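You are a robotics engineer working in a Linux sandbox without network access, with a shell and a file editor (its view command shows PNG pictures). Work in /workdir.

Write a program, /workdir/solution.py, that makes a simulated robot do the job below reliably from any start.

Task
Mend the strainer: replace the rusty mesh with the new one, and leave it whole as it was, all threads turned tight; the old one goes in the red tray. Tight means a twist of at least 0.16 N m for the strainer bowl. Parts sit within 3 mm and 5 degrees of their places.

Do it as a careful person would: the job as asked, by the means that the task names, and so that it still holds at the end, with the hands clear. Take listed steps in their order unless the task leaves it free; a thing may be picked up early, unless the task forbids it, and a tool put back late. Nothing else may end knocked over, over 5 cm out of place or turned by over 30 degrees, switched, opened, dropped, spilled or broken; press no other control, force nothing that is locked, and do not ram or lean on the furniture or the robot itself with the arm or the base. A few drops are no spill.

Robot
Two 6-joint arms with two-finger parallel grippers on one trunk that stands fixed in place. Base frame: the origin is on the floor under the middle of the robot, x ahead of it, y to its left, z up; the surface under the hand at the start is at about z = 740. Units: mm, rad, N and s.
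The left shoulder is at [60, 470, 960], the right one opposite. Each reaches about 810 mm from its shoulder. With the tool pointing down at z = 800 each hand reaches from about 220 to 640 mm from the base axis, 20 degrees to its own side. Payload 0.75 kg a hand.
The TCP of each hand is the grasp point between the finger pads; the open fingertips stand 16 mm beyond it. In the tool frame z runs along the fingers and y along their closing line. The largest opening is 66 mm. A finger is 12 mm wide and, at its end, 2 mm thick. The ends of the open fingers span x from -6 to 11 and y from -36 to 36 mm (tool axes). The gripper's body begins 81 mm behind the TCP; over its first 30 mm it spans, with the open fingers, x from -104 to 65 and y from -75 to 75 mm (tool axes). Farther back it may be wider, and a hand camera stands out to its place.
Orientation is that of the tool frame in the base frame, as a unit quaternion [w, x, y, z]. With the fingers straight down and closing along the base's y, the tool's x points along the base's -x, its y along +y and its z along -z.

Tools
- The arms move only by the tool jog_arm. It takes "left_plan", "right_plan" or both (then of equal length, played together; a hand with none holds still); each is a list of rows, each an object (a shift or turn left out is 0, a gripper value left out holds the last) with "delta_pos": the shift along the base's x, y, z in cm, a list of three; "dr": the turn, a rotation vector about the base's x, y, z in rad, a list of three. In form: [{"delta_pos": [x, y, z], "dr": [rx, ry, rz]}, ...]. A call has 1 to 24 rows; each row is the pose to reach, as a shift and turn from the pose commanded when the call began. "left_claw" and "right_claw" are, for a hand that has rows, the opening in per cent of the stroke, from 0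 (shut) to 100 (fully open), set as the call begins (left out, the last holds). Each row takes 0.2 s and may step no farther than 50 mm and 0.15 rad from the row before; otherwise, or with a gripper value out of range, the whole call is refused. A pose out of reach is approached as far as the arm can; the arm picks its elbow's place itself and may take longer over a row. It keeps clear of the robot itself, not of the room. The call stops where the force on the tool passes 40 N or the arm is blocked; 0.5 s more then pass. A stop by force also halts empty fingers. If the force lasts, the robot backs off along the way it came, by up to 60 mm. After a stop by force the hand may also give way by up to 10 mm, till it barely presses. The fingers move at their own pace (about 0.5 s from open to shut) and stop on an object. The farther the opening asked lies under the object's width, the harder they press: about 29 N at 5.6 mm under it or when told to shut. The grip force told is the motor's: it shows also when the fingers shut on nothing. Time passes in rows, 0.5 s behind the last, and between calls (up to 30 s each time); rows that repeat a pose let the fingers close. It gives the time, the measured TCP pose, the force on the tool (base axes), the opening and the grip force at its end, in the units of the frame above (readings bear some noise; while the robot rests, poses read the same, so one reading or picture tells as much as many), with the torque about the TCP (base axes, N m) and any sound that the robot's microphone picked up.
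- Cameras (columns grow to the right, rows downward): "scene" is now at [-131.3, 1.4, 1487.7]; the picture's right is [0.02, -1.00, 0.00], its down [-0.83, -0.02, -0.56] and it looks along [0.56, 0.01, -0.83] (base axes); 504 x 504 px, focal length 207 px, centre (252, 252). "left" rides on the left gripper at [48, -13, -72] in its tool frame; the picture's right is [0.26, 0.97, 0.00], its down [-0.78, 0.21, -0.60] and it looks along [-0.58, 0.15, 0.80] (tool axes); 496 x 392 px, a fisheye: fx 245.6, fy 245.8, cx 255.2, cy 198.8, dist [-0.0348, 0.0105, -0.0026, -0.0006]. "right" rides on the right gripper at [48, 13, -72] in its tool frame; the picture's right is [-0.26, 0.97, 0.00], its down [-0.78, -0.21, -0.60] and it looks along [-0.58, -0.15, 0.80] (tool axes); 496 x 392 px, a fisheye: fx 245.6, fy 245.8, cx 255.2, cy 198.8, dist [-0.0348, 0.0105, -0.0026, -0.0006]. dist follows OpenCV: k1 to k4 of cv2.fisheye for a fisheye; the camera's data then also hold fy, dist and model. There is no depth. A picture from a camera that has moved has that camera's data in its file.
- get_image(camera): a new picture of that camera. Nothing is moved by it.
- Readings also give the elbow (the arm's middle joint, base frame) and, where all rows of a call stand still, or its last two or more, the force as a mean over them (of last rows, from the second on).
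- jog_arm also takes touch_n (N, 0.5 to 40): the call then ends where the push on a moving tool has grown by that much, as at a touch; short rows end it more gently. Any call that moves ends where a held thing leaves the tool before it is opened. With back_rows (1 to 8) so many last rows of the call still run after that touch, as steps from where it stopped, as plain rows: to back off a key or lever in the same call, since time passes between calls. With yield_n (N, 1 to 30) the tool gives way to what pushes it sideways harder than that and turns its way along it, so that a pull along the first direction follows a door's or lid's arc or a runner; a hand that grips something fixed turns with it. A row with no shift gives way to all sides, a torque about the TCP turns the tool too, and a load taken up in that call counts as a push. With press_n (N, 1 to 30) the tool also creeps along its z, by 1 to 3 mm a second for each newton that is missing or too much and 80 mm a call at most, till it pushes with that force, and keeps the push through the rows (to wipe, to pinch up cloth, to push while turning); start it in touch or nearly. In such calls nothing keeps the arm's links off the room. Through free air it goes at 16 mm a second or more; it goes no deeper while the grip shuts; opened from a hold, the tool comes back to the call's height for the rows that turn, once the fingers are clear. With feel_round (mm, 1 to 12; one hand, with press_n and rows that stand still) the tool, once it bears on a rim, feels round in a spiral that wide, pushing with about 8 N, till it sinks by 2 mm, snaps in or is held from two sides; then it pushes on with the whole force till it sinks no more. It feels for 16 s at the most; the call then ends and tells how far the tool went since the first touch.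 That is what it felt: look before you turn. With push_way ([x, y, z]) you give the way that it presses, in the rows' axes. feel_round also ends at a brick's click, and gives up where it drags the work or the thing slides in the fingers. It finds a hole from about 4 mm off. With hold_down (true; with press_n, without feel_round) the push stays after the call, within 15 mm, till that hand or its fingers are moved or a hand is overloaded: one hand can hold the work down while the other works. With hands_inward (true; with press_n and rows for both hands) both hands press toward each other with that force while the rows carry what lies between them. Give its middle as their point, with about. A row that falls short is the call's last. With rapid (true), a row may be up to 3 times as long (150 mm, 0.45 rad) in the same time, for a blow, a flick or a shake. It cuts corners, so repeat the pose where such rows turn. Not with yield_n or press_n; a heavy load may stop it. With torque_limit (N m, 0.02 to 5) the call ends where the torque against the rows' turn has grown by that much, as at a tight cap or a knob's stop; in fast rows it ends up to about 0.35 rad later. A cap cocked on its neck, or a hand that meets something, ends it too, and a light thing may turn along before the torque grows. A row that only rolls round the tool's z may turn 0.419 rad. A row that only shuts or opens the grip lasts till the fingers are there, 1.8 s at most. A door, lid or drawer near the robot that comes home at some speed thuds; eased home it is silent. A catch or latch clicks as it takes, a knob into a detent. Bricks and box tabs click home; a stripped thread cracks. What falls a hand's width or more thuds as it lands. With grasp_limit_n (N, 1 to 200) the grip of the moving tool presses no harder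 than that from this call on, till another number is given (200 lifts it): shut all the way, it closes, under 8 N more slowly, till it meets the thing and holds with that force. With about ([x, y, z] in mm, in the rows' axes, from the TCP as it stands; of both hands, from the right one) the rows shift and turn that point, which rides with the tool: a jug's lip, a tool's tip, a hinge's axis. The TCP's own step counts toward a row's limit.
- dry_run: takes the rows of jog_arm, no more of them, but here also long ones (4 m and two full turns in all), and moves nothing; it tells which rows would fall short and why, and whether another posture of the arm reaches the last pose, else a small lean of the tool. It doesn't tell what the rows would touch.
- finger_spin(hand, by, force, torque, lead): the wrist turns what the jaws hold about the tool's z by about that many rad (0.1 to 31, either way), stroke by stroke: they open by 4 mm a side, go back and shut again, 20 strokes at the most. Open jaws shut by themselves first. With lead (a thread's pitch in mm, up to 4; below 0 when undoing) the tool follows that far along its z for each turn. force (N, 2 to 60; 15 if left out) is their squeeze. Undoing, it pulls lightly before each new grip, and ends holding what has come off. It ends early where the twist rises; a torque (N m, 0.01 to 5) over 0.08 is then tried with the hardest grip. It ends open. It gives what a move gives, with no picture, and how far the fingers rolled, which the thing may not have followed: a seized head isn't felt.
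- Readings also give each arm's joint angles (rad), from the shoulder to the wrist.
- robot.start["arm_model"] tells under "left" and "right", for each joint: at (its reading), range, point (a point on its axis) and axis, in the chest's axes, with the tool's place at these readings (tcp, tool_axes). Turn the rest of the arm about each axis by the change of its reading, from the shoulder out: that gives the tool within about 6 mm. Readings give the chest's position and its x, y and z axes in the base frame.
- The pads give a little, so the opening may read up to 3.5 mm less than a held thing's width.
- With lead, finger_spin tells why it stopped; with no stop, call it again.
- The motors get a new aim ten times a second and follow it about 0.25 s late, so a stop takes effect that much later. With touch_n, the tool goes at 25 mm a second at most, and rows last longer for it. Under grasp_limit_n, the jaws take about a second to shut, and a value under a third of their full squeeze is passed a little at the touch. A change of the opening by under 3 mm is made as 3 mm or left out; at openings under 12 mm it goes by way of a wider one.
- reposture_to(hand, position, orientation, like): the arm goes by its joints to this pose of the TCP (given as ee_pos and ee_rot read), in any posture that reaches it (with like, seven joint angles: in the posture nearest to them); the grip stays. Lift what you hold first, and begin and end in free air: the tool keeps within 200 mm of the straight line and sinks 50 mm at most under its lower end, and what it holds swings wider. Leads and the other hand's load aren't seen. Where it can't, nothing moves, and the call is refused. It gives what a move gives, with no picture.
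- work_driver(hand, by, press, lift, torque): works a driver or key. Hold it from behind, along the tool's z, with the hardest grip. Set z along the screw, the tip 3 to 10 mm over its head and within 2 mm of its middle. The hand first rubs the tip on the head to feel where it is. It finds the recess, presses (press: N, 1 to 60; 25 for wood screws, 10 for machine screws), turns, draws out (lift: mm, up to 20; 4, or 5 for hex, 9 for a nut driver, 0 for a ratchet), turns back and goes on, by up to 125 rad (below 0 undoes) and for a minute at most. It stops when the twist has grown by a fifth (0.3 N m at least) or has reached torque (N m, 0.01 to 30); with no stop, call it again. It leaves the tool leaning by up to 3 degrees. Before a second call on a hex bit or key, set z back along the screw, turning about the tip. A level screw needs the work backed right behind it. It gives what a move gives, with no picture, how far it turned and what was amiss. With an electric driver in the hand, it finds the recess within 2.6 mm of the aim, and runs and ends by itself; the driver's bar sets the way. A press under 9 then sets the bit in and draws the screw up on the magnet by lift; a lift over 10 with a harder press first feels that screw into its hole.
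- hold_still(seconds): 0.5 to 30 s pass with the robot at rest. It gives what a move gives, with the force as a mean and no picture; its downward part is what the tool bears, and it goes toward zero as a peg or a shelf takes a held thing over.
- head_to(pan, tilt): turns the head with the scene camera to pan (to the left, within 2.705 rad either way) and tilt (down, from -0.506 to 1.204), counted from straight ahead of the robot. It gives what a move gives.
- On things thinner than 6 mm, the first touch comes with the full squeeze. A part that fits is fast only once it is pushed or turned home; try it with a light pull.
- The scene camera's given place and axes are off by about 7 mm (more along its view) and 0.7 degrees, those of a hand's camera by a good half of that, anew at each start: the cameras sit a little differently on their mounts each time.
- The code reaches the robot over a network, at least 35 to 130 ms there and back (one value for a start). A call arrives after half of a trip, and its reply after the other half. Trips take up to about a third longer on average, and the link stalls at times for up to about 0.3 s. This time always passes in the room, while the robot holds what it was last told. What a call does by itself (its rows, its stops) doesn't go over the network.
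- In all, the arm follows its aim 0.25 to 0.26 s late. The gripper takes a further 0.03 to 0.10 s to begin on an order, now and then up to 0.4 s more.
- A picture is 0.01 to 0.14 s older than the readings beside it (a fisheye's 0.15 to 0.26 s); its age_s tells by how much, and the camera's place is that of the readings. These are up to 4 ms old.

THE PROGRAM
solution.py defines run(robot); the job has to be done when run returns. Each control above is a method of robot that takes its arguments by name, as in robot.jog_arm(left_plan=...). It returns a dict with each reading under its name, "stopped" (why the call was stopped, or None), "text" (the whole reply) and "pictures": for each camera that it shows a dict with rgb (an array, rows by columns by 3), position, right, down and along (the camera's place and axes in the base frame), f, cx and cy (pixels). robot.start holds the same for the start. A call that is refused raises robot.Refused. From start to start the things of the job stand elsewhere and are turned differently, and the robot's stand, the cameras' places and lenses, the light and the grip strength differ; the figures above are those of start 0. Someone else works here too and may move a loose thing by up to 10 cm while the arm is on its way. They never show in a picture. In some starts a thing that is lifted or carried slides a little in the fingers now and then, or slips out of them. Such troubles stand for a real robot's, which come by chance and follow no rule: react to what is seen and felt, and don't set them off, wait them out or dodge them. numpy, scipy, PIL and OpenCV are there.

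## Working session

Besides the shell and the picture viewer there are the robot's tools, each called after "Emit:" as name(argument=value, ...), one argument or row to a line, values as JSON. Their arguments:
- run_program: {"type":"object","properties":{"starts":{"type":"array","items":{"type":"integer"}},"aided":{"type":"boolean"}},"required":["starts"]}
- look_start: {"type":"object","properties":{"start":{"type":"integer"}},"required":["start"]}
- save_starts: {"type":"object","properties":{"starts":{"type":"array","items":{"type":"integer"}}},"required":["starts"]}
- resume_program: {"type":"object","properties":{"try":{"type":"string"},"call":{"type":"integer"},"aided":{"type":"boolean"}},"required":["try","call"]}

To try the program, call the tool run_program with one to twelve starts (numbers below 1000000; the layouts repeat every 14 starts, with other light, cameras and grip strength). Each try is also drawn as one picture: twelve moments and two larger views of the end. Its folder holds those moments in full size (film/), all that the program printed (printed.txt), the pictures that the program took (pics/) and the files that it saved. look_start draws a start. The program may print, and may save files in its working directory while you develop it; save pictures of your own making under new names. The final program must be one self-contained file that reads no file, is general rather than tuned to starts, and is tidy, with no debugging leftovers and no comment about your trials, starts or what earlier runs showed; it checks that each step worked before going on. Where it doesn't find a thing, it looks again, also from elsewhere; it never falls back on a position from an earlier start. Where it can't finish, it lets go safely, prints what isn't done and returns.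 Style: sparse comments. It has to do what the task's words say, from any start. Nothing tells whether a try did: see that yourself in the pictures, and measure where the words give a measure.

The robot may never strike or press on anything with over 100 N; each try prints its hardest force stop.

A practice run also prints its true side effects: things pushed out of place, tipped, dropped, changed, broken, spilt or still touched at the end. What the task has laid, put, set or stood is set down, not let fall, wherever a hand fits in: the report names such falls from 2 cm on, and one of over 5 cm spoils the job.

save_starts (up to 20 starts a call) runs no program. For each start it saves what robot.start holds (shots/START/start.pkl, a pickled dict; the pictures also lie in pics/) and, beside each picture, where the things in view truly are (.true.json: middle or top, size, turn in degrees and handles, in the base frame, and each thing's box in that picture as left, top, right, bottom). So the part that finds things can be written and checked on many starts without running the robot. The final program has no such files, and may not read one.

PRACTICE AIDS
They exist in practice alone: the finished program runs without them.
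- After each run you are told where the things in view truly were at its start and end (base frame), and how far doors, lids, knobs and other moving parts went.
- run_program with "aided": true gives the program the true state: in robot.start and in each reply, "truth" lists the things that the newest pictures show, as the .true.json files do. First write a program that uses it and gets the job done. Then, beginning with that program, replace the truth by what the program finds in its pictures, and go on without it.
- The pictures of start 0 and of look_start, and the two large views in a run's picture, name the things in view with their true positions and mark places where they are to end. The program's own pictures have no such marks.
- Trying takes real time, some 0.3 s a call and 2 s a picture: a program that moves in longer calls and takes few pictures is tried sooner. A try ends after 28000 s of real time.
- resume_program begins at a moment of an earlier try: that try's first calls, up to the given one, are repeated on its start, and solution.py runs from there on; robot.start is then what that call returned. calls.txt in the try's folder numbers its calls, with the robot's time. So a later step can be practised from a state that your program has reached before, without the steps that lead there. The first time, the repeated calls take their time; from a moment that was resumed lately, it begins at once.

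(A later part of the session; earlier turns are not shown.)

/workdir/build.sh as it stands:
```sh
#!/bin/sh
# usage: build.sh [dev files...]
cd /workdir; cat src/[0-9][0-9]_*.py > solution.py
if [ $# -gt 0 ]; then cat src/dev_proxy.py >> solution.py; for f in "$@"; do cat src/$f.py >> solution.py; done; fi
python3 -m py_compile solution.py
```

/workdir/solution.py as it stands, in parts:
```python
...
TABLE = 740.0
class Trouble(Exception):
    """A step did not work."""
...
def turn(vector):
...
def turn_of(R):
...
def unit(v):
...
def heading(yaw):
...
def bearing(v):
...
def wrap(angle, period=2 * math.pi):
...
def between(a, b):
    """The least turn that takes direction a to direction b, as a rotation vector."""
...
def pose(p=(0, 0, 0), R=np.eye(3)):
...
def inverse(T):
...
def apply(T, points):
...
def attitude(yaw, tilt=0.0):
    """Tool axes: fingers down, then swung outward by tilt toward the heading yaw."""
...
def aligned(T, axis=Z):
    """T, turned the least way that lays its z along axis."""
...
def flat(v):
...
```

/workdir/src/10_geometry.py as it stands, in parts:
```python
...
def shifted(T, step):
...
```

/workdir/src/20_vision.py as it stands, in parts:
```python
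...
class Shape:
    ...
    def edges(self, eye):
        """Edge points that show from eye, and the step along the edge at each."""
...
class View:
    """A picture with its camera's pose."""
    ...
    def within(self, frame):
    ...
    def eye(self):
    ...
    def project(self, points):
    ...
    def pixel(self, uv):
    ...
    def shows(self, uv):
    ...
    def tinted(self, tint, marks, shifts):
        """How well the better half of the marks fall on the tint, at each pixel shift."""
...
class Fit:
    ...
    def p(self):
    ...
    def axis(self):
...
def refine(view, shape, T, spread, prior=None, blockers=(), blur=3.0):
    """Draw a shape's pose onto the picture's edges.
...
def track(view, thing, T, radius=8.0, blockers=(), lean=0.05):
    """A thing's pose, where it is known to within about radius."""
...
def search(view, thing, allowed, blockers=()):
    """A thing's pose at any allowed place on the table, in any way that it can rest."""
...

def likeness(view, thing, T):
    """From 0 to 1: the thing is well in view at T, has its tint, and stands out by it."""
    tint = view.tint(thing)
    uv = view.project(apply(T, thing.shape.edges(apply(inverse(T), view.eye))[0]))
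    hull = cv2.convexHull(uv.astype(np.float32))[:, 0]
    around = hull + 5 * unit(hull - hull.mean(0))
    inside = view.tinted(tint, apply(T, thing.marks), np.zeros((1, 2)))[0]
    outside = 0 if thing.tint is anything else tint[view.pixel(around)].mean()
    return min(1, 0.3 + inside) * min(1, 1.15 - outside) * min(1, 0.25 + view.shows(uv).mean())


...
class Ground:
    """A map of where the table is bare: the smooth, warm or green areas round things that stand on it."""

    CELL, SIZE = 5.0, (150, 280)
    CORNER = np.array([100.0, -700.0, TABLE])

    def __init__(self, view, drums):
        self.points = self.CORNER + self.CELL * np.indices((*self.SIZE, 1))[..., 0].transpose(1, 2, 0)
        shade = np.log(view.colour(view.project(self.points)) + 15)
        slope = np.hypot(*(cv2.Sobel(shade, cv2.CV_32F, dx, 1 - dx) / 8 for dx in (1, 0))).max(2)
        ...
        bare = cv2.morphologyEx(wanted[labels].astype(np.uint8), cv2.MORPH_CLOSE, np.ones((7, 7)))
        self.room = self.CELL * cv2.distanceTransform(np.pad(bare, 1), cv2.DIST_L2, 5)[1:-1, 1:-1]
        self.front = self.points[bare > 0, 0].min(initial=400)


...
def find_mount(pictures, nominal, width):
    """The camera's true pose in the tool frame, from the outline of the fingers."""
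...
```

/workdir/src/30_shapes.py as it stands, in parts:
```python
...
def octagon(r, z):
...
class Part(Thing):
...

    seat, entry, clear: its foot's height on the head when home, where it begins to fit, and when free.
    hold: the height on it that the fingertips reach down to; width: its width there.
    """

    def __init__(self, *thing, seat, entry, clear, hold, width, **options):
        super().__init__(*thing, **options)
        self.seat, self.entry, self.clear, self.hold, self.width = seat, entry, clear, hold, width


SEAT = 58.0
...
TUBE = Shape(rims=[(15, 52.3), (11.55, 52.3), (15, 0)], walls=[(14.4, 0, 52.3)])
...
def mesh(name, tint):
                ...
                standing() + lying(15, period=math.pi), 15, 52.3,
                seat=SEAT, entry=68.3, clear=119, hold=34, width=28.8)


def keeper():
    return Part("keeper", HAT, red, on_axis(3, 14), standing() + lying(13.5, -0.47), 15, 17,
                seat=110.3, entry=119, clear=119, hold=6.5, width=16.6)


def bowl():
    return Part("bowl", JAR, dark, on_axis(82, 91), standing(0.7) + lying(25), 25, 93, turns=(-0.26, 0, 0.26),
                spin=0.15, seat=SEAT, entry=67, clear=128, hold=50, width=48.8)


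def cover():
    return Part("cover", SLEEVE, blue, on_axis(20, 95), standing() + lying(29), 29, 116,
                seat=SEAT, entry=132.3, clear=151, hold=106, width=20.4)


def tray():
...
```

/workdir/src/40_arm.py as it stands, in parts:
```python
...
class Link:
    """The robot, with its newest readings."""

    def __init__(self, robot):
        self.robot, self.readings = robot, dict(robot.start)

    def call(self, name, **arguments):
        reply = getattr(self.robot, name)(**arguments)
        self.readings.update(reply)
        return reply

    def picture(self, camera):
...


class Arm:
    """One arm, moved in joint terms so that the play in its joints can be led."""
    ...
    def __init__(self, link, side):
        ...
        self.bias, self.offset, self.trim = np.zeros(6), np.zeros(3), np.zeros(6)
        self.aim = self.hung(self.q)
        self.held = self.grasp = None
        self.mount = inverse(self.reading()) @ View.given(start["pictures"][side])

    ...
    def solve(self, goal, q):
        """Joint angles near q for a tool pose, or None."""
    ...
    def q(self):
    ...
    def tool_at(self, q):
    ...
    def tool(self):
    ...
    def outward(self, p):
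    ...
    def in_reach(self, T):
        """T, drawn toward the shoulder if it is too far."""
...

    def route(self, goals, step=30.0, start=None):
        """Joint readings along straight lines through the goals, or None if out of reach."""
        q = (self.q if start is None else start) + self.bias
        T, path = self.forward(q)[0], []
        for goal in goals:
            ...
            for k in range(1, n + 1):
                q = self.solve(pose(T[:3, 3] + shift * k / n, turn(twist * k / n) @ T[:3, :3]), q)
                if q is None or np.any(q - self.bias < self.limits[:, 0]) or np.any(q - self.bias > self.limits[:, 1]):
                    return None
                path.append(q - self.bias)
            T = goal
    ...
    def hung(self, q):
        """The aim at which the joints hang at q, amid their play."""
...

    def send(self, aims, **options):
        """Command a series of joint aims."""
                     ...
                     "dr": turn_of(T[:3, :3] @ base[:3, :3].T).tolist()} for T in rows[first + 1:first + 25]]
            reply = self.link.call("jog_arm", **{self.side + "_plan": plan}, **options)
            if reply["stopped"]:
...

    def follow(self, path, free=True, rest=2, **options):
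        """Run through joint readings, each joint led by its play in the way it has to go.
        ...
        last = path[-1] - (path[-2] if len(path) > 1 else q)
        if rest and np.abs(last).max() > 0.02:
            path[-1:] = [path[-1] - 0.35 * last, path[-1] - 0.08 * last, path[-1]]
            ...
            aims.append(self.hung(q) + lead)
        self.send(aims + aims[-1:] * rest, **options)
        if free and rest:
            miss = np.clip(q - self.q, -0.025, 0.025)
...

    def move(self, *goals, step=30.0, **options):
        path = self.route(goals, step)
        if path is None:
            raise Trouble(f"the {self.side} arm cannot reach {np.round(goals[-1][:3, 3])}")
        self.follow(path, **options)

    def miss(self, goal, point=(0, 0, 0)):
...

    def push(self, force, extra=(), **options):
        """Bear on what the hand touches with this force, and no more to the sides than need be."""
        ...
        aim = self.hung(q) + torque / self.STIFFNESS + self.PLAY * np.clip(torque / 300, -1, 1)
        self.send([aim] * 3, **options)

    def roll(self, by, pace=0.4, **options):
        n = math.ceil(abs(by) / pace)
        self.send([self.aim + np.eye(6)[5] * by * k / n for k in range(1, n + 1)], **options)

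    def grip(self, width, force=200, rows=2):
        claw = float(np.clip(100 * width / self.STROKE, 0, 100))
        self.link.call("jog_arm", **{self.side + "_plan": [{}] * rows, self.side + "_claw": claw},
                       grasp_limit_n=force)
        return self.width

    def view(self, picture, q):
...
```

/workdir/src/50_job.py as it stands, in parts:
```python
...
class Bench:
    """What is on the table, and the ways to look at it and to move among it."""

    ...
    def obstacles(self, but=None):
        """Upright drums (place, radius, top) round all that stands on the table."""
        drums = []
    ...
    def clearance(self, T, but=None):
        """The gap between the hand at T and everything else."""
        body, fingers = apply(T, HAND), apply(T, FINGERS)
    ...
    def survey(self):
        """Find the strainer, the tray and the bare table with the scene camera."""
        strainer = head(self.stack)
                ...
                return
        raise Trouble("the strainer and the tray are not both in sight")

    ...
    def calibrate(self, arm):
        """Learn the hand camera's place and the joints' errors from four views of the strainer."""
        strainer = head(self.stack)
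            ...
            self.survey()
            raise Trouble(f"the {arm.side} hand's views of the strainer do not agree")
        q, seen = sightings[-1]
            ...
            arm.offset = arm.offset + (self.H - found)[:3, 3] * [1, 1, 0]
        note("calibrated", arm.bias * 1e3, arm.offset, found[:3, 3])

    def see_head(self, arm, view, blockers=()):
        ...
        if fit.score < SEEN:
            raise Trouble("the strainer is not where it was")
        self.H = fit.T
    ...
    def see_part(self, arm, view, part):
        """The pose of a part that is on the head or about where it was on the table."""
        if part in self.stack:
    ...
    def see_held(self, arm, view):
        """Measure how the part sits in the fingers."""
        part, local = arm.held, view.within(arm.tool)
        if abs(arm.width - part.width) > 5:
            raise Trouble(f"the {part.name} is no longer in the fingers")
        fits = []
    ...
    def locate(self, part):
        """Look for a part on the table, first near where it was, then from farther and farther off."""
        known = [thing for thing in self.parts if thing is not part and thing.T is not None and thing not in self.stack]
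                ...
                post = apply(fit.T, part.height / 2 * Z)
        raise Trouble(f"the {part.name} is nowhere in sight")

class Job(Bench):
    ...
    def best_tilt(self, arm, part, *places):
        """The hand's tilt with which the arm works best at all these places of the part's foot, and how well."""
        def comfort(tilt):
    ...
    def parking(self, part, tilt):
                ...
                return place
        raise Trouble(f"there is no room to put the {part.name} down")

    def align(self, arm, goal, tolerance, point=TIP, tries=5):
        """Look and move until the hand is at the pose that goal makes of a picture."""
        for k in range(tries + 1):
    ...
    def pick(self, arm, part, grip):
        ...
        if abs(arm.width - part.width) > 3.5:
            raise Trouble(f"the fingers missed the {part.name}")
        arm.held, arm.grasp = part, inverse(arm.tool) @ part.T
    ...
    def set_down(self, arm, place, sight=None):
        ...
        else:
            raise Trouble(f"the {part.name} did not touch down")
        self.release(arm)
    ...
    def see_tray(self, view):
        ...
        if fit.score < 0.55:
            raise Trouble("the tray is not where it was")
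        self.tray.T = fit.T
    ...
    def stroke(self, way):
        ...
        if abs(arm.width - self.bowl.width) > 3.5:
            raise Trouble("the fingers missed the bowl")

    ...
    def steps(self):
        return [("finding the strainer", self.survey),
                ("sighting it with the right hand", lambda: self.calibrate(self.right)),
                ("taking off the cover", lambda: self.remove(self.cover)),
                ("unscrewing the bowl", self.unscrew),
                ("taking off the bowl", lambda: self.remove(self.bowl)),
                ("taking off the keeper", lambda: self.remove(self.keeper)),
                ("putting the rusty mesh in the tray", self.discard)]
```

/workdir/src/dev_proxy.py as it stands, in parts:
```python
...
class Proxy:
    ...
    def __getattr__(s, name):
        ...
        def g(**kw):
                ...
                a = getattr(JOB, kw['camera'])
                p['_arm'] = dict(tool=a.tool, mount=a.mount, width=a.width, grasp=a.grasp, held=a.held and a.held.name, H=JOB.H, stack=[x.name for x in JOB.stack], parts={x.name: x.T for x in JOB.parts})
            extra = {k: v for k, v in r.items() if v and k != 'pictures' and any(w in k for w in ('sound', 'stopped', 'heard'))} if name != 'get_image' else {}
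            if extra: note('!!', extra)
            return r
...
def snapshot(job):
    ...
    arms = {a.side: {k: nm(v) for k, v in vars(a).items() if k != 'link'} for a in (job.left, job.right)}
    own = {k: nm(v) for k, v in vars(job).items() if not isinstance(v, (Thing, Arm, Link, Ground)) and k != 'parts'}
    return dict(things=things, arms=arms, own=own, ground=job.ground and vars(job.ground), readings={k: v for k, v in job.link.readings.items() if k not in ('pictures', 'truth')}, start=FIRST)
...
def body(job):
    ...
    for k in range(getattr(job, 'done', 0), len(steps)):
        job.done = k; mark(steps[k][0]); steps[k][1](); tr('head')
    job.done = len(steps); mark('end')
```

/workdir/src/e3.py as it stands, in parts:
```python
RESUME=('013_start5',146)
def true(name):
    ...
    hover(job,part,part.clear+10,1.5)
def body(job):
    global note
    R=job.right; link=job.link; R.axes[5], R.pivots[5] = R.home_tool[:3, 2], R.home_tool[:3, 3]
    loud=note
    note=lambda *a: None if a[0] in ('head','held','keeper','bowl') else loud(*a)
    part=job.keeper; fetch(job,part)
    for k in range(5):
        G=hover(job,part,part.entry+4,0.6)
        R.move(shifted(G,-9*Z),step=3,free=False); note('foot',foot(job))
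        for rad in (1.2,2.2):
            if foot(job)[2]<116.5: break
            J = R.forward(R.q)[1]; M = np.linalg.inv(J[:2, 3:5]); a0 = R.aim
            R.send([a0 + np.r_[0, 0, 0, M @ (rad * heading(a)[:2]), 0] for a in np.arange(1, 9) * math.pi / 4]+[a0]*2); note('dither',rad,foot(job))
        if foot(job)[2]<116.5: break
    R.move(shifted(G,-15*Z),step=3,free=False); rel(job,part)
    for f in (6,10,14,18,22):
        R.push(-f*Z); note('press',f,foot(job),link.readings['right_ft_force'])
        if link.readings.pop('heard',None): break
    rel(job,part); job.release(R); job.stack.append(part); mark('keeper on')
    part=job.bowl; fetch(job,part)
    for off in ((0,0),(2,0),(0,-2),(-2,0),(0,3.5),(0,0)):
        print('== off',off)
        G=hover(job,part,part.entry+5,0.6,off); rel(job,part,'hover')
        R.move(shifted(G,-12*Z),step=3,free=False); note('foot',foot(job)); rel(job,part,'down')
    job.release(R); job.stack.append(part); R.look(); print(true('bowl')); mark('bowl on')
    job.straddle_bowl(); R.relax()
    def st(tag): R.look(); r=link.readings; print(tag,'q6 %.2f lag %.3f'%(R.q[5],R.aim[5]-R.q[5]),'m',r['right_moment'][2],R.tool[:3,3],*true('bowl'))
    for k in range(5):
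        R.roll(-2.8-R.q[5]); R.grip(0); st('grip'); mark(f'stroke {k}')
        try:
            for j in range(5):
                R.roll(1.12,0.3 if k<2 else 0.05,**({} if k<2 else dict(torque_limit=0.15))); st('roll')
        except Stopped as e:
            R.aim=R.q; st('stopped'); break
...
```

```bash
cd /workdir && grep -v align runs/018_start5/printed.txt | head -64 | cut -c1-200; grep -E "loosen|stroke|lift|heard" runs/013_start5/printed.txt
```

```text
[146 262s] tilt 0.3
[155 271s] gripped 16.9
[168 286s] foot [  0.4  -1.1 116.1]
   REL  [  1.4  -0.2 115.6] tilt [13.5  0. ] true [  2.   1. 125.] 15 -47.0 [359.0, -150.0] -45.0 grasp [ 7.9 -0.3 22.6] [-31.6  -0.2 -47.8]
[171 290s] press 6 [ -0.1  -0.8 115.6] (0.7 2.7 13.3)
   REL  [  1.2   0.  115.7] tilt [14.2  0.1] true [  2.   1. 125.] 15 -47.0 [359.0, -150.0] -45.0 grasp [ 8.1 -0.3 22.5] [-32.2  -0.3 -47.4]
[175 295s] ===== keeper on
[175 295s] tilt 0.3
[190 312s] gripped 48.8
== off (0, 0)
   REL hover [ 0.9  0.8 72.5] tilt [0.1 0.3] true [  1.   1. 118.] 1 155.0 [359.0, -150.0] -45.0 grasp [16.6  0.  62.6] [-16.9   0.  -54.8]
[206 332s] foot [-0.1 -0.5 66. ]
   REL down [-1.1  0.6 65.3] tilt [ 0.5 -0.1] true [  0.   0. 111.] 0 154.0 [359.0, -150.0] -45.0 grasp [17.3  0.6 62.8] [-17.3  -0.6 -54.6]
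== off (2, 0)
   REL hover [ 1.3  0.  72.3] tilt [0.  0.3] true [  2.   1. 118.] 0 153.0 [358.0, -152.0] -46.0 grasp [17.8  0.8 62.7] [-17.7  -0.8 -54.5]
[215 341s] foot [-0.9 -7.2 66.8]
   REL down [ 1.6 -0.3 66.7] tilt [ 4.8 -0.4] true [  6.   3. 112.] 5 152.0 [358.0, -152.0] -46.0 grasp [23.   1.3 60.6] [-23.1  -1.4 -52.4]
== off (0, -2)
   REL hover [ 0.2 -1.7 71.6] tilt [-0.3  0.3] true [  3.  -1. 117.] 1 152.0 [358.0, -152.0] -46.0 grasp [23.4  1.3 60.3] [-23.4  -1.3 -52.3]
[222 348s] foot [ 0.2  0.4 65. ]
   REL down [-1.4  0.5 65.2] tilt [0.4 0.1] true [  0.   0. 111.] 0 151.0 [359.0, -152.0] -46.0 grasp [24.   1.2 60.2] [-23.9  -1.3 -52.1]
== off (-2, 0)
   REL hover [-1.9 -0.2 73. ] tilt [-0.2  0.6] true [  0.  -1. 119.] 1 151.0 [358.0, -153.0] -47.0 grasp [23.7  1.1 60.4] [-23.6  -1.2 -52.2]
[229 354s] foot [-0.   0.7 64.7]
   REL down [-1.5  0.4 65.2] tilt [0.3 0. ] true [  0.   0. 111.] 0 150.0 [358.0, -153.0] -47.0 grasp [24.1  1.3 60.2] [-24.   -1.4 -52. ]
== off (0, 3.5)
   REL hover [-0.2  4.3 71.6] tilt [0.2 0.2] true [ -2.   4. 117.] 0 150.0 [358.0, -153.0] -47.0 grasp [23.5  1.  60.5] [-23.3  -1.2 -52.3]
[240 365s] foot [ 3.6 -3.4 68. ]
   REL down [ 1.6  4.3 67.9] tilt [0.6 0.5] true [  0.   5. 113.] 1 150.0 [358.0, -153.0] -47.0 grasp [25.1  1.3 59.7] [-25.   -1.3 -51.6]
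== off (0, 0)
   REL hover [ 0.4  0.2 72.3] tilt [-0.1  0.2] true [  1.   1. 118.] 0 150.0 [358.0, -153.0] -47.0 grasp [25.2  1.2 59.6] [-25.1  -1.3 -51.5]
[253 377s] foot [-0.2 -0.3 65.7]
   REL down [-1.3  0.3 65.1] tilt [ 0.4 -0.1] true [  0.   0. 110.] 0 148.0 [358.0, -153.0] -47.0 grasp [26.6  1.4 59.7] [-26.   -1.5 -51.1]
(array([  0.,   0., 111.]), 0, 147.0, [358.0, -153.0], -47.0)
[258 383s] ===== bowl on
grip q6 -2.80 lag -0.001 m 0.0 [ 366.5 -158.   852.7] [  0.   0. 111.] 0 148.0 [358.0, -153.0] -47.0
[273 400s] ===== stroke 0
roll q6 -1.69 lag 0.014 m 0.04 [ 366.4 -160.3  852.2] [  0.   0. 109.] 0 85.0 [358.0, -153.0] -47.0
roll q6 -0.56 lag 0.004 m -0.02 [ 363.4 -161.3  851.7] [  0.   0. 109.] 0 20.0 [358.0, -153.0] -47.0
roll q6 0.55 lag 0.011 m 0.09 [ 361.7 -159.1  851.2] [  0.   0. 110.] 0 -44.0 [358.0, -153.0] -47.0
roll q6 1.67 lag 0.012 m 0.03 [ 362.3 -157.2  851. ] [  0.   0. 108.] 0 -108.0 [358.0, -153.0] -47.0
roll q6 2.80 lag 0.007 m 0.02 [ 364.6 -158.6  850.5] [  0.   0. 109.] 0 -172.0 [358.0, -155.0] -48.0
grip q6 -2.81 lag 0.004 m 0.01 [ 364.9 -160.1  850.9] [  0.   0. 109.] 0 -171.0 [358.0, -155.0] -48.0
[287 415s] ===== stroke 1
roll q6 -1.69 lag 0.006 m -0.03 [ 365.1 -161.   850.8] [  0.   0. 108.] 0 125.0 [358.0, -154.0] -48.0
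roll q6 -0.57 lag 0.008 m -0.02 [ 363.2 -161.2  850.5] [  0.   0. 107.] 0 61.0 [358.0, -154.0] -48.0
roll q6 0.55 lag 0.013 m 0.06 [ 362.3 -160.4  850.3] [  0.   1. 108.] 0 -3.0 [358.0, -155.0] -48.0
roll q6 1.66 lag 0.014 m 0.01 [ 362.8 -159.3  849.9] [  0.   0. 108.] 0 -66.0 [358.0, -155.0] -48.0
roll q6 2.79 lag 0.011 m 0.03 [ 363.9 -159.8  850. ] [  0.   0. 107.] 0 -131.0 [358.0, -155.0] -48.0
grip q6 -2.80 lag 0.002 m 0.03 [ 364.9 -160.5  849.9] [  0.   0. 107.] 0 -130.0 [358.0, -155.0] -48.0
[301 429s] ===== stroke 2
roll q6 -1.69 lag 0.015 m 0.03 [ 364.7 -162.   849.7] [  0.   0. 106.] 0 167.0 [358.0, -155.0] -48.0
roll q6 -0.56 lag 0.010 m 0.1 [ 362.8 -162.4  849.6] [  0.   0. 106.] 0 102.0 [358.0, -155.0] -48.0
roll q6 0.56 lag 0.010 m 0.02 [ 361.7 -160.7  849.3] [  0.   0. 106.] 0 38.0 [358.0, -155.0] -48.0
roll q6 1.67 lag 0.012 m 0.01 [ 362.5 -159.1  849.2] [  0.   0. 106.] 0 -25.0 [358.0, -155.0] -48.0
roll q6 2.79 lag 0.013 m 0.09 [ 363.8 -160.2  849. ] [  0.   0. 105.] 0 -89.0 [357.0, -156.0] -49.0
grip q6 -2.79 lag -0.005 m -0.06 [ 364.9 -160.8  849.1] [  0.   0. 105.] 0 -87.0 [357.0, -156.0] -49.0
[315 466s] ===== stroke 3
roll q6 -1.69 lag 0.008 m 0.0 [ 364.8 -162.6  848.9] [  1.   1. 104.] 0 -151.0 [357.0, -156.0] -49.0
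[318 479s] !! {'stopped': 'stopped in row 19 (right hand): the torque grew by the amount asked; the commanded pose is now the measured one', 'stopped in row 19 (right hand)': 'the torque grew by the a
stopped q6 -0.81 lag 0.000 m -0.06 [ 363.1 -163.2  848.3] [  0.   0. 105.] 0 159.0 [357.0, -156.0] -49.0
tighten q6 -0.81 lag 0.015 m 0.0 [ 363.1 -163.2  848.3] [  0.   0. 105.] 0 159.0 [357.0, -156.0] -49.0
tighten q6 -0.81 lag 0.030 m 0.2 [ 363.1 -163.2  848.3] [  0.   0. 105.] 0 159.0 [357.0, -156.0] -49.0
tighten q6 -0.81 lag 0.043 m 0.17 [ 363.  -163.2  848.4] [  0.   0. 105.] 0 159.0 [357.0, -156.0] -49.0
[26 40s] lift [2.3 2.3 6.9] (-0.2 -0.9 -15.5)
[27 42s] !! {'heard': 'pop'}
[27 42s] lift [0.  0.4 0.8] (1.5 0.1 -7.4)
[28 42s] lifted [ 0.  -1.7 74. ]
[55 83s] loosen -0.3 -0.0404 [ 366.1 -154.   855.4]
[56 84s] loosen -0.33 -0.0353 [ 366.  -154.   855.3]
[57 84s] loosen -0.34 -0.0378 [ 366.  -153.9  855.3]
[58 85s] loosen -0.35 -0.0365 [ 366.  -153.6  855.2]
[59 86s] loosen -0.39 -0.0383 [ 365.9 -153.6  855.2]
[62 99s] stroke -0.04 -0.00986 [ 367.3 -155.1  856.8]
[70 126s] stroke -0.01 -0.00765 [ 367.1 -155.4  858.6]
[78 153s] stroke -0.04 -0.00742 [ 367.6 -154.7  861.1]
[86 180s] stroke 0 -0.00364 [ 365.3 -155.5  862.6]
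[107 208s] lift [-0.1 -0.2  1.1] (1 1.2 -8.2)
[108 210s] lift [-0.2  0.4  2. ] (0.6 1.1 -7.8)
[109 210s] lifted [-2.7 -4.  77.3]
[133 242s] lift [1.4 1.1 7. ] (2.6 3.2 -16.6)
[134 245s] !! {'heard': 'pop'}
[134 245s] lift [-0.   0.2 -1.1] (1.6 1 -4.9)
[135 245s] lifted [ -0.2  -1.4 127.5]
[161 279s] lift [0.7 0.5 0.3] (0.8 0.2 -7.3)
[162 280s] lift [0.1 1.2 0.8] (0.8 1.7 -6.9)
[163 280s] lifted [-0.8  0.6 73.7]
```

```bash
cd /workdir; tail -3 runs/018_start5/calls.txt; ls runs/018_start5; python3 - <<'EOF'
s=open('/workdir/src/e3.py').read()
head=s[:s.index('def body')].replace("('013_start5',146)","('018_start5',339)")
open('/workdir/src/e4.py','w').write(head+'''
def body(job):
    global note
    R=job.right; link=job.link; link.readings.pop('heard',None)
    loud=note
    note=lambda *a: None if a[0] in ('head','held','keeper','bowl') else loud(*a)
    def st(tag): R.look(); r=link.readings; print(tag,'q6 %.2f lag %.3f'%(R.q[5],R.aim[5]-R.q[5]),'m',r['right_moment'][2],R.tool[:3,3],*true('bowl'))
    job.straddle_bowl(); R.relax(); R.grip(0); st('grip')
    G=R.tool
    for h in (10,20,30,40):
        R.move(shifted(G,h*Z),step=4,free=False); note('lift',h,R.miss(shifted(G,h*Z)),link.readings['right_ft_force'],(R.aim-R.hung(R.q))*1e3)
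    st('lifted'); print(PROXY.truth['strainer head'])
    for h in (35,30,20,10,0):
        R.move(shifted(G,h*Z),step=4,free=False); note('lower',h,R.miss(shifted(G,h*Z)),link.readings['right_ft_force'],(R.aim-R.hung(R.q))*1e3)
    R.relax(); R.grip(66); R.grip(0); st('grip')
    for j in range(14):
        R.roll(0.06); st('tighten')
    R.relax(); R.grip(66); R.roll(-R.q[5]); R.move(shifted(R.tool,70*Z)); mark('tighter')
    part=job.cover; fetch(job,part)
    for off in ((0,0),(2,0),(0,-2),(-2,0),(0,3.5),(-3.5,0),(0,0)):
        print('== off',off)
        G=hover(job,part,part.entry+5,0.8,off); rel(job,part,'hover')
        R.move(shifted(G,-12*Z),step=3,free=False); note('foot',foot(job)); rel(job,part,'down')
    R.move(shifted(G,-81*Z),step=8,free=False); note('foot',foot(job)); rel(job,part,'down'); link.readings.pop('heard',None)
    for f in (4,7,10,13,16,19,22):
        R.push(-f*Z); note('press',f,foot(job),link.readings['right_ft_force'])
        if link.readings.pop('heard',None): break
    rel(job,part)
    for f in (4,7,10,13,16,19,22):
        R.push(f*Z); note('pull',f,foot(job),link.readings['right_ft_force'])
        if link.readings.pop('heard',None): break
    rel(job,part)
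''')
EOF
./build.sh e4
```

```text
337 489.6 s jog_arm
338 491.6 s jog_arm
339 491.8 s get_image
calls.txt
ck_175.pkl
ck_258.pkl
ck_273.pkl
ck_287.pkl
ck_301.pkl
ck_315.pkl
ck_339.pkl
film
film.png
log.pkl
pics
printed.txt
solution.py
```

Emit:
resume_program(
  try="018_start5",
  call=339,
  aided=true,
)

```text
start 5: the program crashed; ended at 558 s after 65 calls; force stops 0; side effects: none; picture: runs/019_start5/film.png
truly, at the start (base frame, mm): strainer head middle [359.0, -150.0, 799.0], turned -45.0 degrees; new mesh middle [373.0, 214.0, 774.0], turned 71.0 degrees; strainer cover middle [359.0, -150.0, 856.0], turned -45.0 degrees; scrap top [403.0, -370.0, 744.0], turned -100.0 degrees; red tray middle [403.0, -370.0, 755.0], turned -100.0 degrees; strainer board middle [462.0, 190.0, 744.0], turned -80.0 degrees
truly, at the end (base frame, mm): strainer head middle [354.0, -157.0, 799.0], turned -47.0 degrees; new mesh middle [373.0, 214.0, 774.0], turned 71.0 degrees; strainer bowl middle [354.0, -157.0, 845.0], turned 148.0 degrees; strainer cover middle [424.0, 0.0, 798.0], turned -40.0 degrees; rusty mesh middle [355.0, -156.0, 824.0], turned -47.0 degrees; scrap top [403.0, -370.0, 744.0], turned -100.0 degrees; strainer board middle [462.0, 190.0, 744.0], turned -80.0 degrees; leaflet middle [755.0, -126.0, 873.0], turned -90.0 degrees; purple towel middle [611.0, 468.0, 768.0], its own corners [[577.0, 507.0, 775.0], [549.0, 437.0, 803.0], [700.0, 412.0, 786.0], [702.0, 532.0, 757.0]], 19% lying open; green linen box middle [610.0, 470.0, 775.0], turned -90.0 degrees; red tray middle [403.0, -370.0, 755.0], turned -100.0 degrees
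lag 0.149 m 0.6 [ 359.1 -162.7  854.4] [  0.   0. 105.] 0 149.0 [354.0, -157.0] -47.0
tighten q6 0.35 lag 0.156 m 0.72 [ 358.4 -163.2  854.5] [  0.   0. 105.] 0 149.0 [354.0, -157.0] -47.0
tighten q6 0.39 lag 0.168 m 0.85 [ 358.2 -163.4  854.6] [  0.   0. 105.] 0 149.0 [354.0, -157.0] -47.0
tighten q6 0.45 lag 0.172 m 0.81 [ 357.2 -163.5  854.8] [  0.   0. 105.] 0 149.0 [354.0, -157.0] -47.0
tighten q6 0.53 lag 0.149 m 0.57 [ 356.1 -163.3  854.8] [  0.   0. 105.] 0 149.0 [354.0, -157.0] -47.0
tighten q6 0.59 lag 0.150 m 0.61 [ 355.  -162.8  854.8] [  0.   0. 104.] 0 148.0 [354.0, -157.0] -47.0
tighten q6 0.63 lag 0.169 m 0.76 [ 354.4 -162.5  854.6] [  0.   0. 105.] 0 148.0 [354.0, -157.0] -47.0
tighten q6 0.70 lag 0.167 m 0.79 [ 353.1 -162.6  854.7] [  0.   0. 105.] 0 148.0 [354.0, -157.0] -47.0
[399 552s] ===== tighter
[399 552s] tilt 0.3
[402 556s] cover [432.7  -5.8 737. ] [-0.  -0.2 57.3] 0.798 0.667
[402 556s] align [ -0.4  -1.9 -10.3] 0.361
[404 558s] cover [432.4  -6.3 737.3] [-0.1 -0.2 57.3] 0.737 0.436
Traceback (most recent call last):
  File "solution.py", line 1322, in run
    try: body(JOB)
         ~~~~^^^^^
  File "solution.py", line 1369, in body
    part=job.cover; fetch(job,part)
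                    ~~~~~^^^^^^^^^^
  File "solution.py", line 1348, in fetch
    job.pick(R,part,lambda T: job.grip_pose(R,part,T,tilt))
    ~~~~~~~~^^^^^^^^^^^^^^^^^^^^^^^^^^^^^^^^^^^^^^^^^^^^^^^
  File "solution.py", line 1128, in pick
    self.straddle(arm, part, grip)
    ~~~~~~~~~~~~~^^^^^^^^^^^^^^^^^
  File "solution.py", line 1123, in straddle
    self.align(arm, lambda view: arm.in_reach(shifted(grip(self.see_part(arm, view, part)), above * Z)), 3.0, tries=3)
    ~~~~~~~~~~^^^^^^^^^^^^^^^^^^^^^^^^^^^^^^^^^^^^^^^^^^^^^^^^^^^^^^^^^^^^^^^^^^^^^^^^^^^^^^^^^^^^^^^^^^^^^^^^^^^^^^^^
  File "solution.py", line 1107, in align
    G = goal(arm.look())
  File "solution.py", line 1123, in <lambda>
    self.align(arm, lambda view: arm.in_reach(shifted(grip(self.see_part(arm, view, part)), above * Z)), 3.0, tries=3)
                                                           ~~~~~~~~~~~~~^^^^^^^^^^^^^^^^^
  File "solution.py", line 1011, in see_part
    raise Trouble(f"the {part.name} is not where it was")
<run_path>.Trouble: the cover is not where it was
```

```bash
cd /workdir; ls runs | tail -5; grep -v align runs/019_start5/printed.txt | head -40 | cut -c1-200
```

```text
015_start5
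016_start5
017_start5
018_start5
019_start5
grip q6 -0.06 lag 0.087 m -0.03 [ 363.9 -159.2  853.7] [  0.   0. 105.] 0 160.0 [358.0, -154.0] -47.0
[354 509s] lift 10 [3.8 3.9 9.6] (-4.9 -3 -20) [ -1.1 -28.5 -15.9  -0.4   1.   -3.4]
[355 511s] lift 20 [ 5.9  5.8 16.5] (-2.9 -3.6 -26) [ -1.  -43.8 -17.6  -1.5  -3.   -0.2]
[356 514s] lift 30 [ 7.6  7.6 25.3] (2.8 2.2 -30.4) [ -1.3 -59.1 -26.4  -2.4   5.9   2. ]
[357 517s] lift 40 [ 6.4  6.1 29.2] (5.4 6.3 -32.4) [ -1.6 -73.8 -16.5  -2.8   2.4   3. ]
lifted q6 -0.07 lag 0.091 m -0.07 [ 357.5 -165.3  864.5] [  1.   0. 104.] 1 160.0 [350.0, -161.0] -47.0
{'name': 'strainer head', 'centre': [350.0, -161.0, 810.0], 'size': [170.0, 120.0, 119.0], 'yaw': -47.0, 'tilt': 1, 'foot_top_z': [749.0, 871.0]}
[359 520s] lower 35 [ 3.3  3.5 25.2] (16.6 16.4 -27.3) [ -1.5 -65.9 -12.9  -0.5   8.4   0.5]
[360 522s] lower 30 [ 6.7  6.2 23.8] (3.5 4.6 -28.6) [ -1.9 -58.6 -19.2   2.3  -1.   -1.9]
[361 524s] lower 20 [ 3.4  2.6 15. ] (8 7.4 -22.2) [ -3.1 -43.4 -11.3   1.1   0.1  -0.2]
[362 526s] lower 10 [4.1 3.4 8.9] (3.2 2.7 -16.8) [ -3.3 -26.2  -3.4  -3.5  -3.2   0.6]
[363 528s] lower 0 [ 3.2  3.2 -0.3] (-7.4 -8.5 10.4) [ -2.9  12.   -4.   -1.9 -24.4  -1.2]
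grip q6 -0.07 lag 0.088 m -0.12 [ 360.4 -162.6  854.1] [  0.   0. 105.] 0 160.0 [354.0, -157.0] -47.0
tighten q6 -0.04 lag 0.125 m 0.31 [ 360.5 -162.5  854. ] [  0.   0. 105.] 0 159.0 [354.0, -157.0] -47.0
tighten q6 0.02 lag 0.126 m 0.24 [ 360.5 -162.5  854.1] [  0.   0. 105.] 0 156.0 [354.0, -157.0] -47.0
tighten q6 0.08 lag 0.126 m 0.31 [ 360.5 -162.5  854.1] [  0.   0. 105.] 0 152.0 [354.0, -157.0] -47.0
tighten q6 0.14 lag 0.126 m 0.3 [ 360.5 -162.5  854.1] [  0.   0. 105.] 0 149.0 [354.0, -157.0] -47.0
tighten q6 0.17 lag 0.154 m 0.6 [ 360.4 -162.5  854.1] [  0.   0. 105.] 0 149.0 [354.0, -157.0] -47.0
tighten q6 0.25 lag 0.135 m 0.51 [ 358.7 -163.   854.5] [  0.   0. 105.] 0 149.0 [354.0, -157.0] -47.0
tighten q6 0.29 lag 0.149 m 0.6 [ 359.1 -162.7  854.4] [  0.   0. 105.] 0 149.0 [354.0, -157.0] -47.0
tighten q6 0.35 lag 0.156 m 0.72 [ 358.4 -163.2  854.5] [  0.   0. 105.] 0 149.0 [354.0, -157.0] -47.0
tighten q6 0.39 lag 0.168 m 0.85 [ 358.2 -163.4  854.6] [  0.   0. 105.] 0 149.0 [354.0, -157.0] -47.0
tighten q6 0.45 lag 0.172 m 0.81 [ 357.2 -163.5  854.8] [  0.   0. 105.] 0 149.0 [354.0, -157.0] -47.0
tighten q6 0.53 lag 0.149 m 0.57 [ 356.1 -163.3  854.8] [  0.   0. 105.] 0 149.0 [354.0, -157.0] -47.0
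tighten q6 0.59 lag 0.150 m 0.61 [ 355.  -162.8  854.8] [  0.   0. 104.] 0 148.0 [354.0, -157.0] -47.0
tighten q6 0.63 lag 0.169 m 0.76 [ 354.4 -162.5  854.6] [  0.   0. 105.] 0 148.0 [354.0, -157.0] -47.0
tighten q6 0.70 lag 0.167 m 0.79 [ 353.1 -162.6  854.7] [  0.   0. 105.] 0 148.0 [354.0, -157.0] -47.0
[399 552s] ===== tighter
[399 552s] tilt 0.3
[402 556s] cover [432.7  -5.8 737. ] [-0.  -0.2 57.3] 0.798 0.667
[404 558s] cover [432.4  -6.3 737.3] [-0.1 -0.2 57.3] 0.737 0.436
Traceback (most recent call last):
  File "solution.py", line 1322, in run
    try: body(JOB)
         ~~~~^^^^^
  File "solution.py", line 1369, in body
```

```bash
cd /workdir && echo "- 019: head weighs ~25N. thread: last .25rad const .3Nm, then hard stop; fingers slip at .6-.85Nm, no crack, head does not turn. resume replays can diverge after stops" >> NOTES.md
cp src/50_job.py old/50_job_v1.py; mv src/e?.py old/
python3 - <<'EOF'
s=open('src/40_arm.py').read()
s=s.replace('''    """The robot, with its newest readings."""

    def __init__(self, robot):
        self.robot, self.readings = robot, dict(robot.start)

    def call(self, name, **arguments):
        reply = getattr(self.robot, name)(**arguments)
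        self.readings.update(reply)
        return reply
''','''    """The robot, with its newest readings and the sounds heard since they were last cleared."""

    def __init__(self, robot):
        self.robot, self.readings, self.sounds = robot, dict(robot.start), ""

    def call(self, name, **arguments):
        try:
            reply = getattr(self.robot, name)(**arguments)
        except self.robot.Refused as refusal:
            raise Trouble(f"{name} was refused: {refusal}") from None
        self.readings.update(reply)
        self.sounds += str(reply.get("heard") or "")
        return reply
''')
s=s.replace('''                q = self.solve(pose(T[:3, 3] + shift * k / n, turn(twist * k / n) @ T[:3, :3]), q)
                if q is None or np.any(q - self.bias < self.limits[:, 0]) or np.any(q - self.bias > self.limits[:, 1]):
                    return None
''','''                q = self.solve(pose(T[:3, 3] + shift * k / n, turn(twist * k / n) @ T[:3, :3]), q)
                if q is None or q[4] < 0.1 or np.any(np.clip(q - self.bias, *self.limits.T) != q - self.bias):
                    return None
''')
s=s.replace('''    def route(self, goals, step=30.0, start=None):
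        """Joint readings along straight lines through the goals, or None if out of reach."""
        q = (self.q if start is None else start) + self.bias
''','''    def route(self, goals, step=30.0):
        """Joint readings along straight lines through the goals; None if out of reach or the wrist would flip."""
        q = self.q + self.bias
''')
s=s.replace("                self.aim = self.hung(self.q)\n                raise Stopped","                self.aim = (self.q + self.hung(self.q)) / 2\n                raise Stopped")
s=s.replace('''    def push(self, force, extra=(), **options):''','''    def push(self, force):''').replace("self.send([aim] * 3, **options)","self.send([aim] * 3)")
s=s.replace('''    def roll(self, by, pace=0.4, **options):
        n = math.ceil(abs(by) / pace)
        self.send([self.aim + np.eye(6)[5] * by * k / n for k in range(1, n + 1)], **options)
''','''    def roll(self, by, pace=0.4):
        """Turn the hand about its own axis; gives the twist that then works against it."""
        n = max(1, math.ceil(abs(by) / pace))
        self.send([self.aim + np.eye(6)[5] * by * k / n for k in range(1, n + 1)])
        return math.copysign(1, by) * self.link.readings[self.side + "_moment"][2]
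''')
s=s.replace('''    def grip(self, width, force=200, rows=2):
        claw = float(np.clip(100 * width / self.STROKE, 0, 100))
        self.link.call("jog_arm", **{self.side + "_plan": [{}] * rows, self.side + "_claw": claw},
                       grasp_limit_n=force)
        return self.width
''','''    def grip(self, width):
        claw = float(np.clip(100 * width / self.STROKE, 0, 100))
        self.link.call("jog_arm", **{self.side + "_plan": [{}, {}], self.side + "_claw": claw})

    def spans(self, part):
        return abs(self.width - part.width) < 4
''')
s=s.replace("def send(self, aims, **options):","def send(self, aims):").replace('''**{self.side + "_plan": plan}, **options)''','''**{self.side + "_plan": plan})''')
s=s.replace("def follow(self, path, free=True, rest=2, **options):","def follow(self, path, free=True):").replace("if rest and np.abs(last)","if np.abs(last)").replace("self.send(aims + aims[-1:] * rest, **options)\n        if free and rest:","self.send(aims + aims[-1:] * 2)\n        if free:")
s=s.replace('''    def move(self, *goals, step=30.0, **options):
        path = self.route(goals, step)
        if path is None:
            raise Trouble(f"the {self.side} arm cannot reach {np.round(goals[-1][:3, 3])}")
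        self.follow(path, **options)
''','''    def move(self, goal, step=12.0, free=True):
        path = self.route([goal], step)
        if path is None:
            raise Trouble(f"the {self.side} arm cannot reach {np.round(goal[:3, 3])}")
        self.follow(path, free)
''')
open('src/40_arm.py','w').write(s)

s=open('src/30_shapes.py').read()
s=s.replace('''    seat, entry, clear: its foot's height on the head when home, where it begins to fit, and when free.
    hold: the height on it that the fingertips reach down to; width: its width there.
    """

    def __init__(self, *thing, seat, entry, clear, hold, width, **options):
        super().__init__(*thing, **options)
        self.seat, self.entry, self.clear, self.hold, self.width = seat, entry, clear, hold, width
''','''    seat, loose, entry, clear: its foot's height on the head when home, when only set on,
    where it begins to fit, and when free.
    hold: the height on it that the fingertips reach down to; width: its width there.
    """

    def __init__(self, *thing, seat, loose, entry, clear, hold, width, snaps=False, **options):
        super().__init__(*thing, **options)
        self.seat, self.loose, self.entry, self.clear = seat, loose, entry, clear
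        self.hold, self.width, self.snaps = hold, width, snaps

    @property
    def upright(self):
        return self.T[2, 2] > 0.9

    @property
    def middle(self):
        return apply(self.T, self.height / 2 * Z)
''')
s=s.replace("seat=SEAT, entry=68.3,","seat=SEAT, loose=SEAT, entry=68.3,").replace("seat=110.3, entry=119, clear=119, hold=6.5, width=16.6)","seat=110.3, loose=111.3, entry=119, clear=119, hold=6.5, width=16.8, snaps=True)")
s=s.replace("seat=SEAT, entry=67,","seat=SEAT, loose=64.5, entry=67,").replace("seat=SEAT, entry=132.3, clear=151, hold=106, width=20.4)","seat=SEAT, loose=59, entry=132.3, clear=151, hold=106, width=20.4, snaps=True)")
open('src/30_shapes.py','w').write(s)

s=open('src/20_vision.py').read()
s=s.replace('''def likeness(view, thing, T):
    """From 0 to 1: the thing is well in view at T, has its tint, and stands out by it."""
    tint = view.tint(thing)
    uv = view.project(apply(T, thing.shape.edges(apply(inverse(T), view.eye))[0]))
    hull = cv2.convexHull(uv.astype(np.float32))[:, 0]
    around = hull + 5 * unit(hull - hull.mean(0))
    inside = view.tinted(tint, apply(T, thing.marks), np.zeros((1, 2)))[0]
    outside = 0 if thing.tint is anything else tint[view.pixel(around)].mean()
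    return min(1, 0.3 + inside) * min(1, 1.15 - outside) * min(1, 0.25 + view.shows(uv).mean())
''','''def has_tint(view, thing, T):
    return min(1, 0.3 + view.tinted(view.tint(thing), apply(T, thing.marks), np.zeros((1, 2)))[0])


def likeness(view, thing, T):
    """From 0 to 1: the thing is well in view at T, has its tint, and stands out by it."""
    uv = view.project(apply(T, thing.shape.edges(apply(inverse(T), view.eye))[0]))
    hull = cv2.convexHull(uv.astype(np.float32))[:, 0]
    around = hull + 5 * unit(hull - hull.mean(0))
    outside = 0 if thing.tint is anything else view.tint(thing)[view.pixel(around)].mean()
    return has_tint(view, thing, T) * min(1, 1.15 - outside) * min(1, 0.25 + view.shows(uv).mean())
''')
s=s.replace('''    """A map of where the table is bare: the smooth, warm or green areas round things that stand on it."""

    CELL, SIZE = 5.0, (150, 280)
    CORNER = np.array([100.0, -700.0, TABLE])
''','''    """A map of where the table is bare: the smooth, warm or green areas round things that stand on it.

    room: each cell's distance from what is not bare; depth: from what stands at the back.
    """

    CELL, SIZE = 5.0, (136, 280)
    CORNER = np.array([170.0, -700.0, TABLE])
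''')
s=s.replace('''        self.room = self.CELL * cv2.distanceTransform(np.pad(bare, 1), cv2.DIST_L2, 5)[1:-1, 1:-1]
        self.front = self.points[bare > 0, 0].min(initial=400)
''','''        before = cv2.morphologyEx(np.maximum.accumulate(bare[::-1])[::-1].copy(), cv2.MORPH_CLOSE, np.ones((1, 41)))
        self.room = self.CELL * cv2.distanceTransform(np.pad(bare, 1), cv2.DIST_L2, 5)[1:-1, 1:-1]
        self.depth = self.CELL * cv2.distanceTransform(before, cv2.DIST_L2, 5)
        self.front = self.points[bare > 0, 0].min(initial=400)
''')
open('src/20_vision.py','w').write(s)
EOF
rm src/50_job.py
cat > src/50_bench.py <<'EOF'


# ---------------------------------------------------------------- looking and moving about

TIP = np.array([3.0, 0, 16])
HAND = np.array([[x, y, z] for x in np.linspace(-104, 65, 8) for y in np.linspace(-75, 75, 7) for z in (-81, -111)]
                + [[70, y, -60] for y in (-30, 0, 30)] + [[x, y, -170] for x in (-45, 45) for y in (-45, 0, 45)])
FINGERS = np.array([[x, side * y, z] for side in (-1, 1) for x, y, z in ((3, 30, 16), (12, 42, -10), (-23, 45, -45))])
SEEN, SURE = 0.45, 0.55


def hand_pose(point, yaw, tilt, axis=Z, tip=TIP):
    R = turn(between(Z, axis)) @ attitude(yaw, tilt)
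    return pose(point - R @ tip, R)


def facing(T):
    """The heading toward which the hand at T looks."""
    return bearing(np.cross(T[:3, 1], Z))


def at_height(p, z):
    return np.array([p[0], p[1], z])


def note(*what):
    pass


class Bench:
    """What is on the table, and the ways to look at it and to move among it."""

    def __init__(self, robot):
        self.link = Link(robot)
        self.arms = self.right, self.left = Arm(self.link, "right"), Arm(self.link, "left")
        self.cover, self.bowl, self.keeper = cover(), bowl(), keeper()
        self.old, self.new = mesh("rusty mesh", anything), mesh("new mesh", white)
        self.parts = [self.old, self.new, self.keeper, self.bowl, self.cover]
        self.stack = [self.old, self.keeper, self.bowl, self.cover]
        self.tray = tray()
        self.H = self.ground = None
        self.surveyed = False

    def loose_parts(self, but=None):
        """The parts that are known to rest on the table."""
        busy = self.stack + [arm.held for arm in self.arms] + [but]
        return [part for part in self.parts if part.T is not None and not part.lost and part not in busy]

    def obstacles(self, but=None):
        """Upright drums (place, radius, top) round all that stands on the table."""
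        if self.H is None:
            return []
        drums = [(self.H[:3, 3], 31, TABLE + head(self.stack).height), (self.H[:3, 3], 60, TABLE + SEAT)]
        for x in (-60, 60):
            drums += [(apply(self.H, x * X), 22, TABLE + 52)]
            drums += [(apply(self.H, [0.9 * x, y, 0]), 42, TABLE + 16) for y in (-30, 30)]
        for thing in [self.tray] + self.loose_parts(but):
            ends = apply(thing.T, [[0, 0, 0], [0, 0, thing.height]])
            lean = flat(thing.T[:3, 2])
            drums.append((ends.mean(0), thing.radius + lean * thing.height / 2, ends[:, 2].max() + lean * thing.radius))
        return drums

    def clearance(self, T, but=None):
        """The gap between the hand at T and everything else."""
        body = apply(T, HAND)
        points = np.r_[body, apply(T, FINGERS)]
        gaps = [np.maximum(np.hypot(*(points - place)[:, :2].T) - radius, points[:, 2] - top).min()
                for place, radius, top in self.obstacles(but)]
        return min(gaps + [body[:, 2].min() - TABLE])

    def way(self, arm, goal):
        """A route to a tool pose over whatever stands between, or None."""
        start = arm.tool
        line = np.linspace(start[:3, 3], goal[:3, 3], 20)
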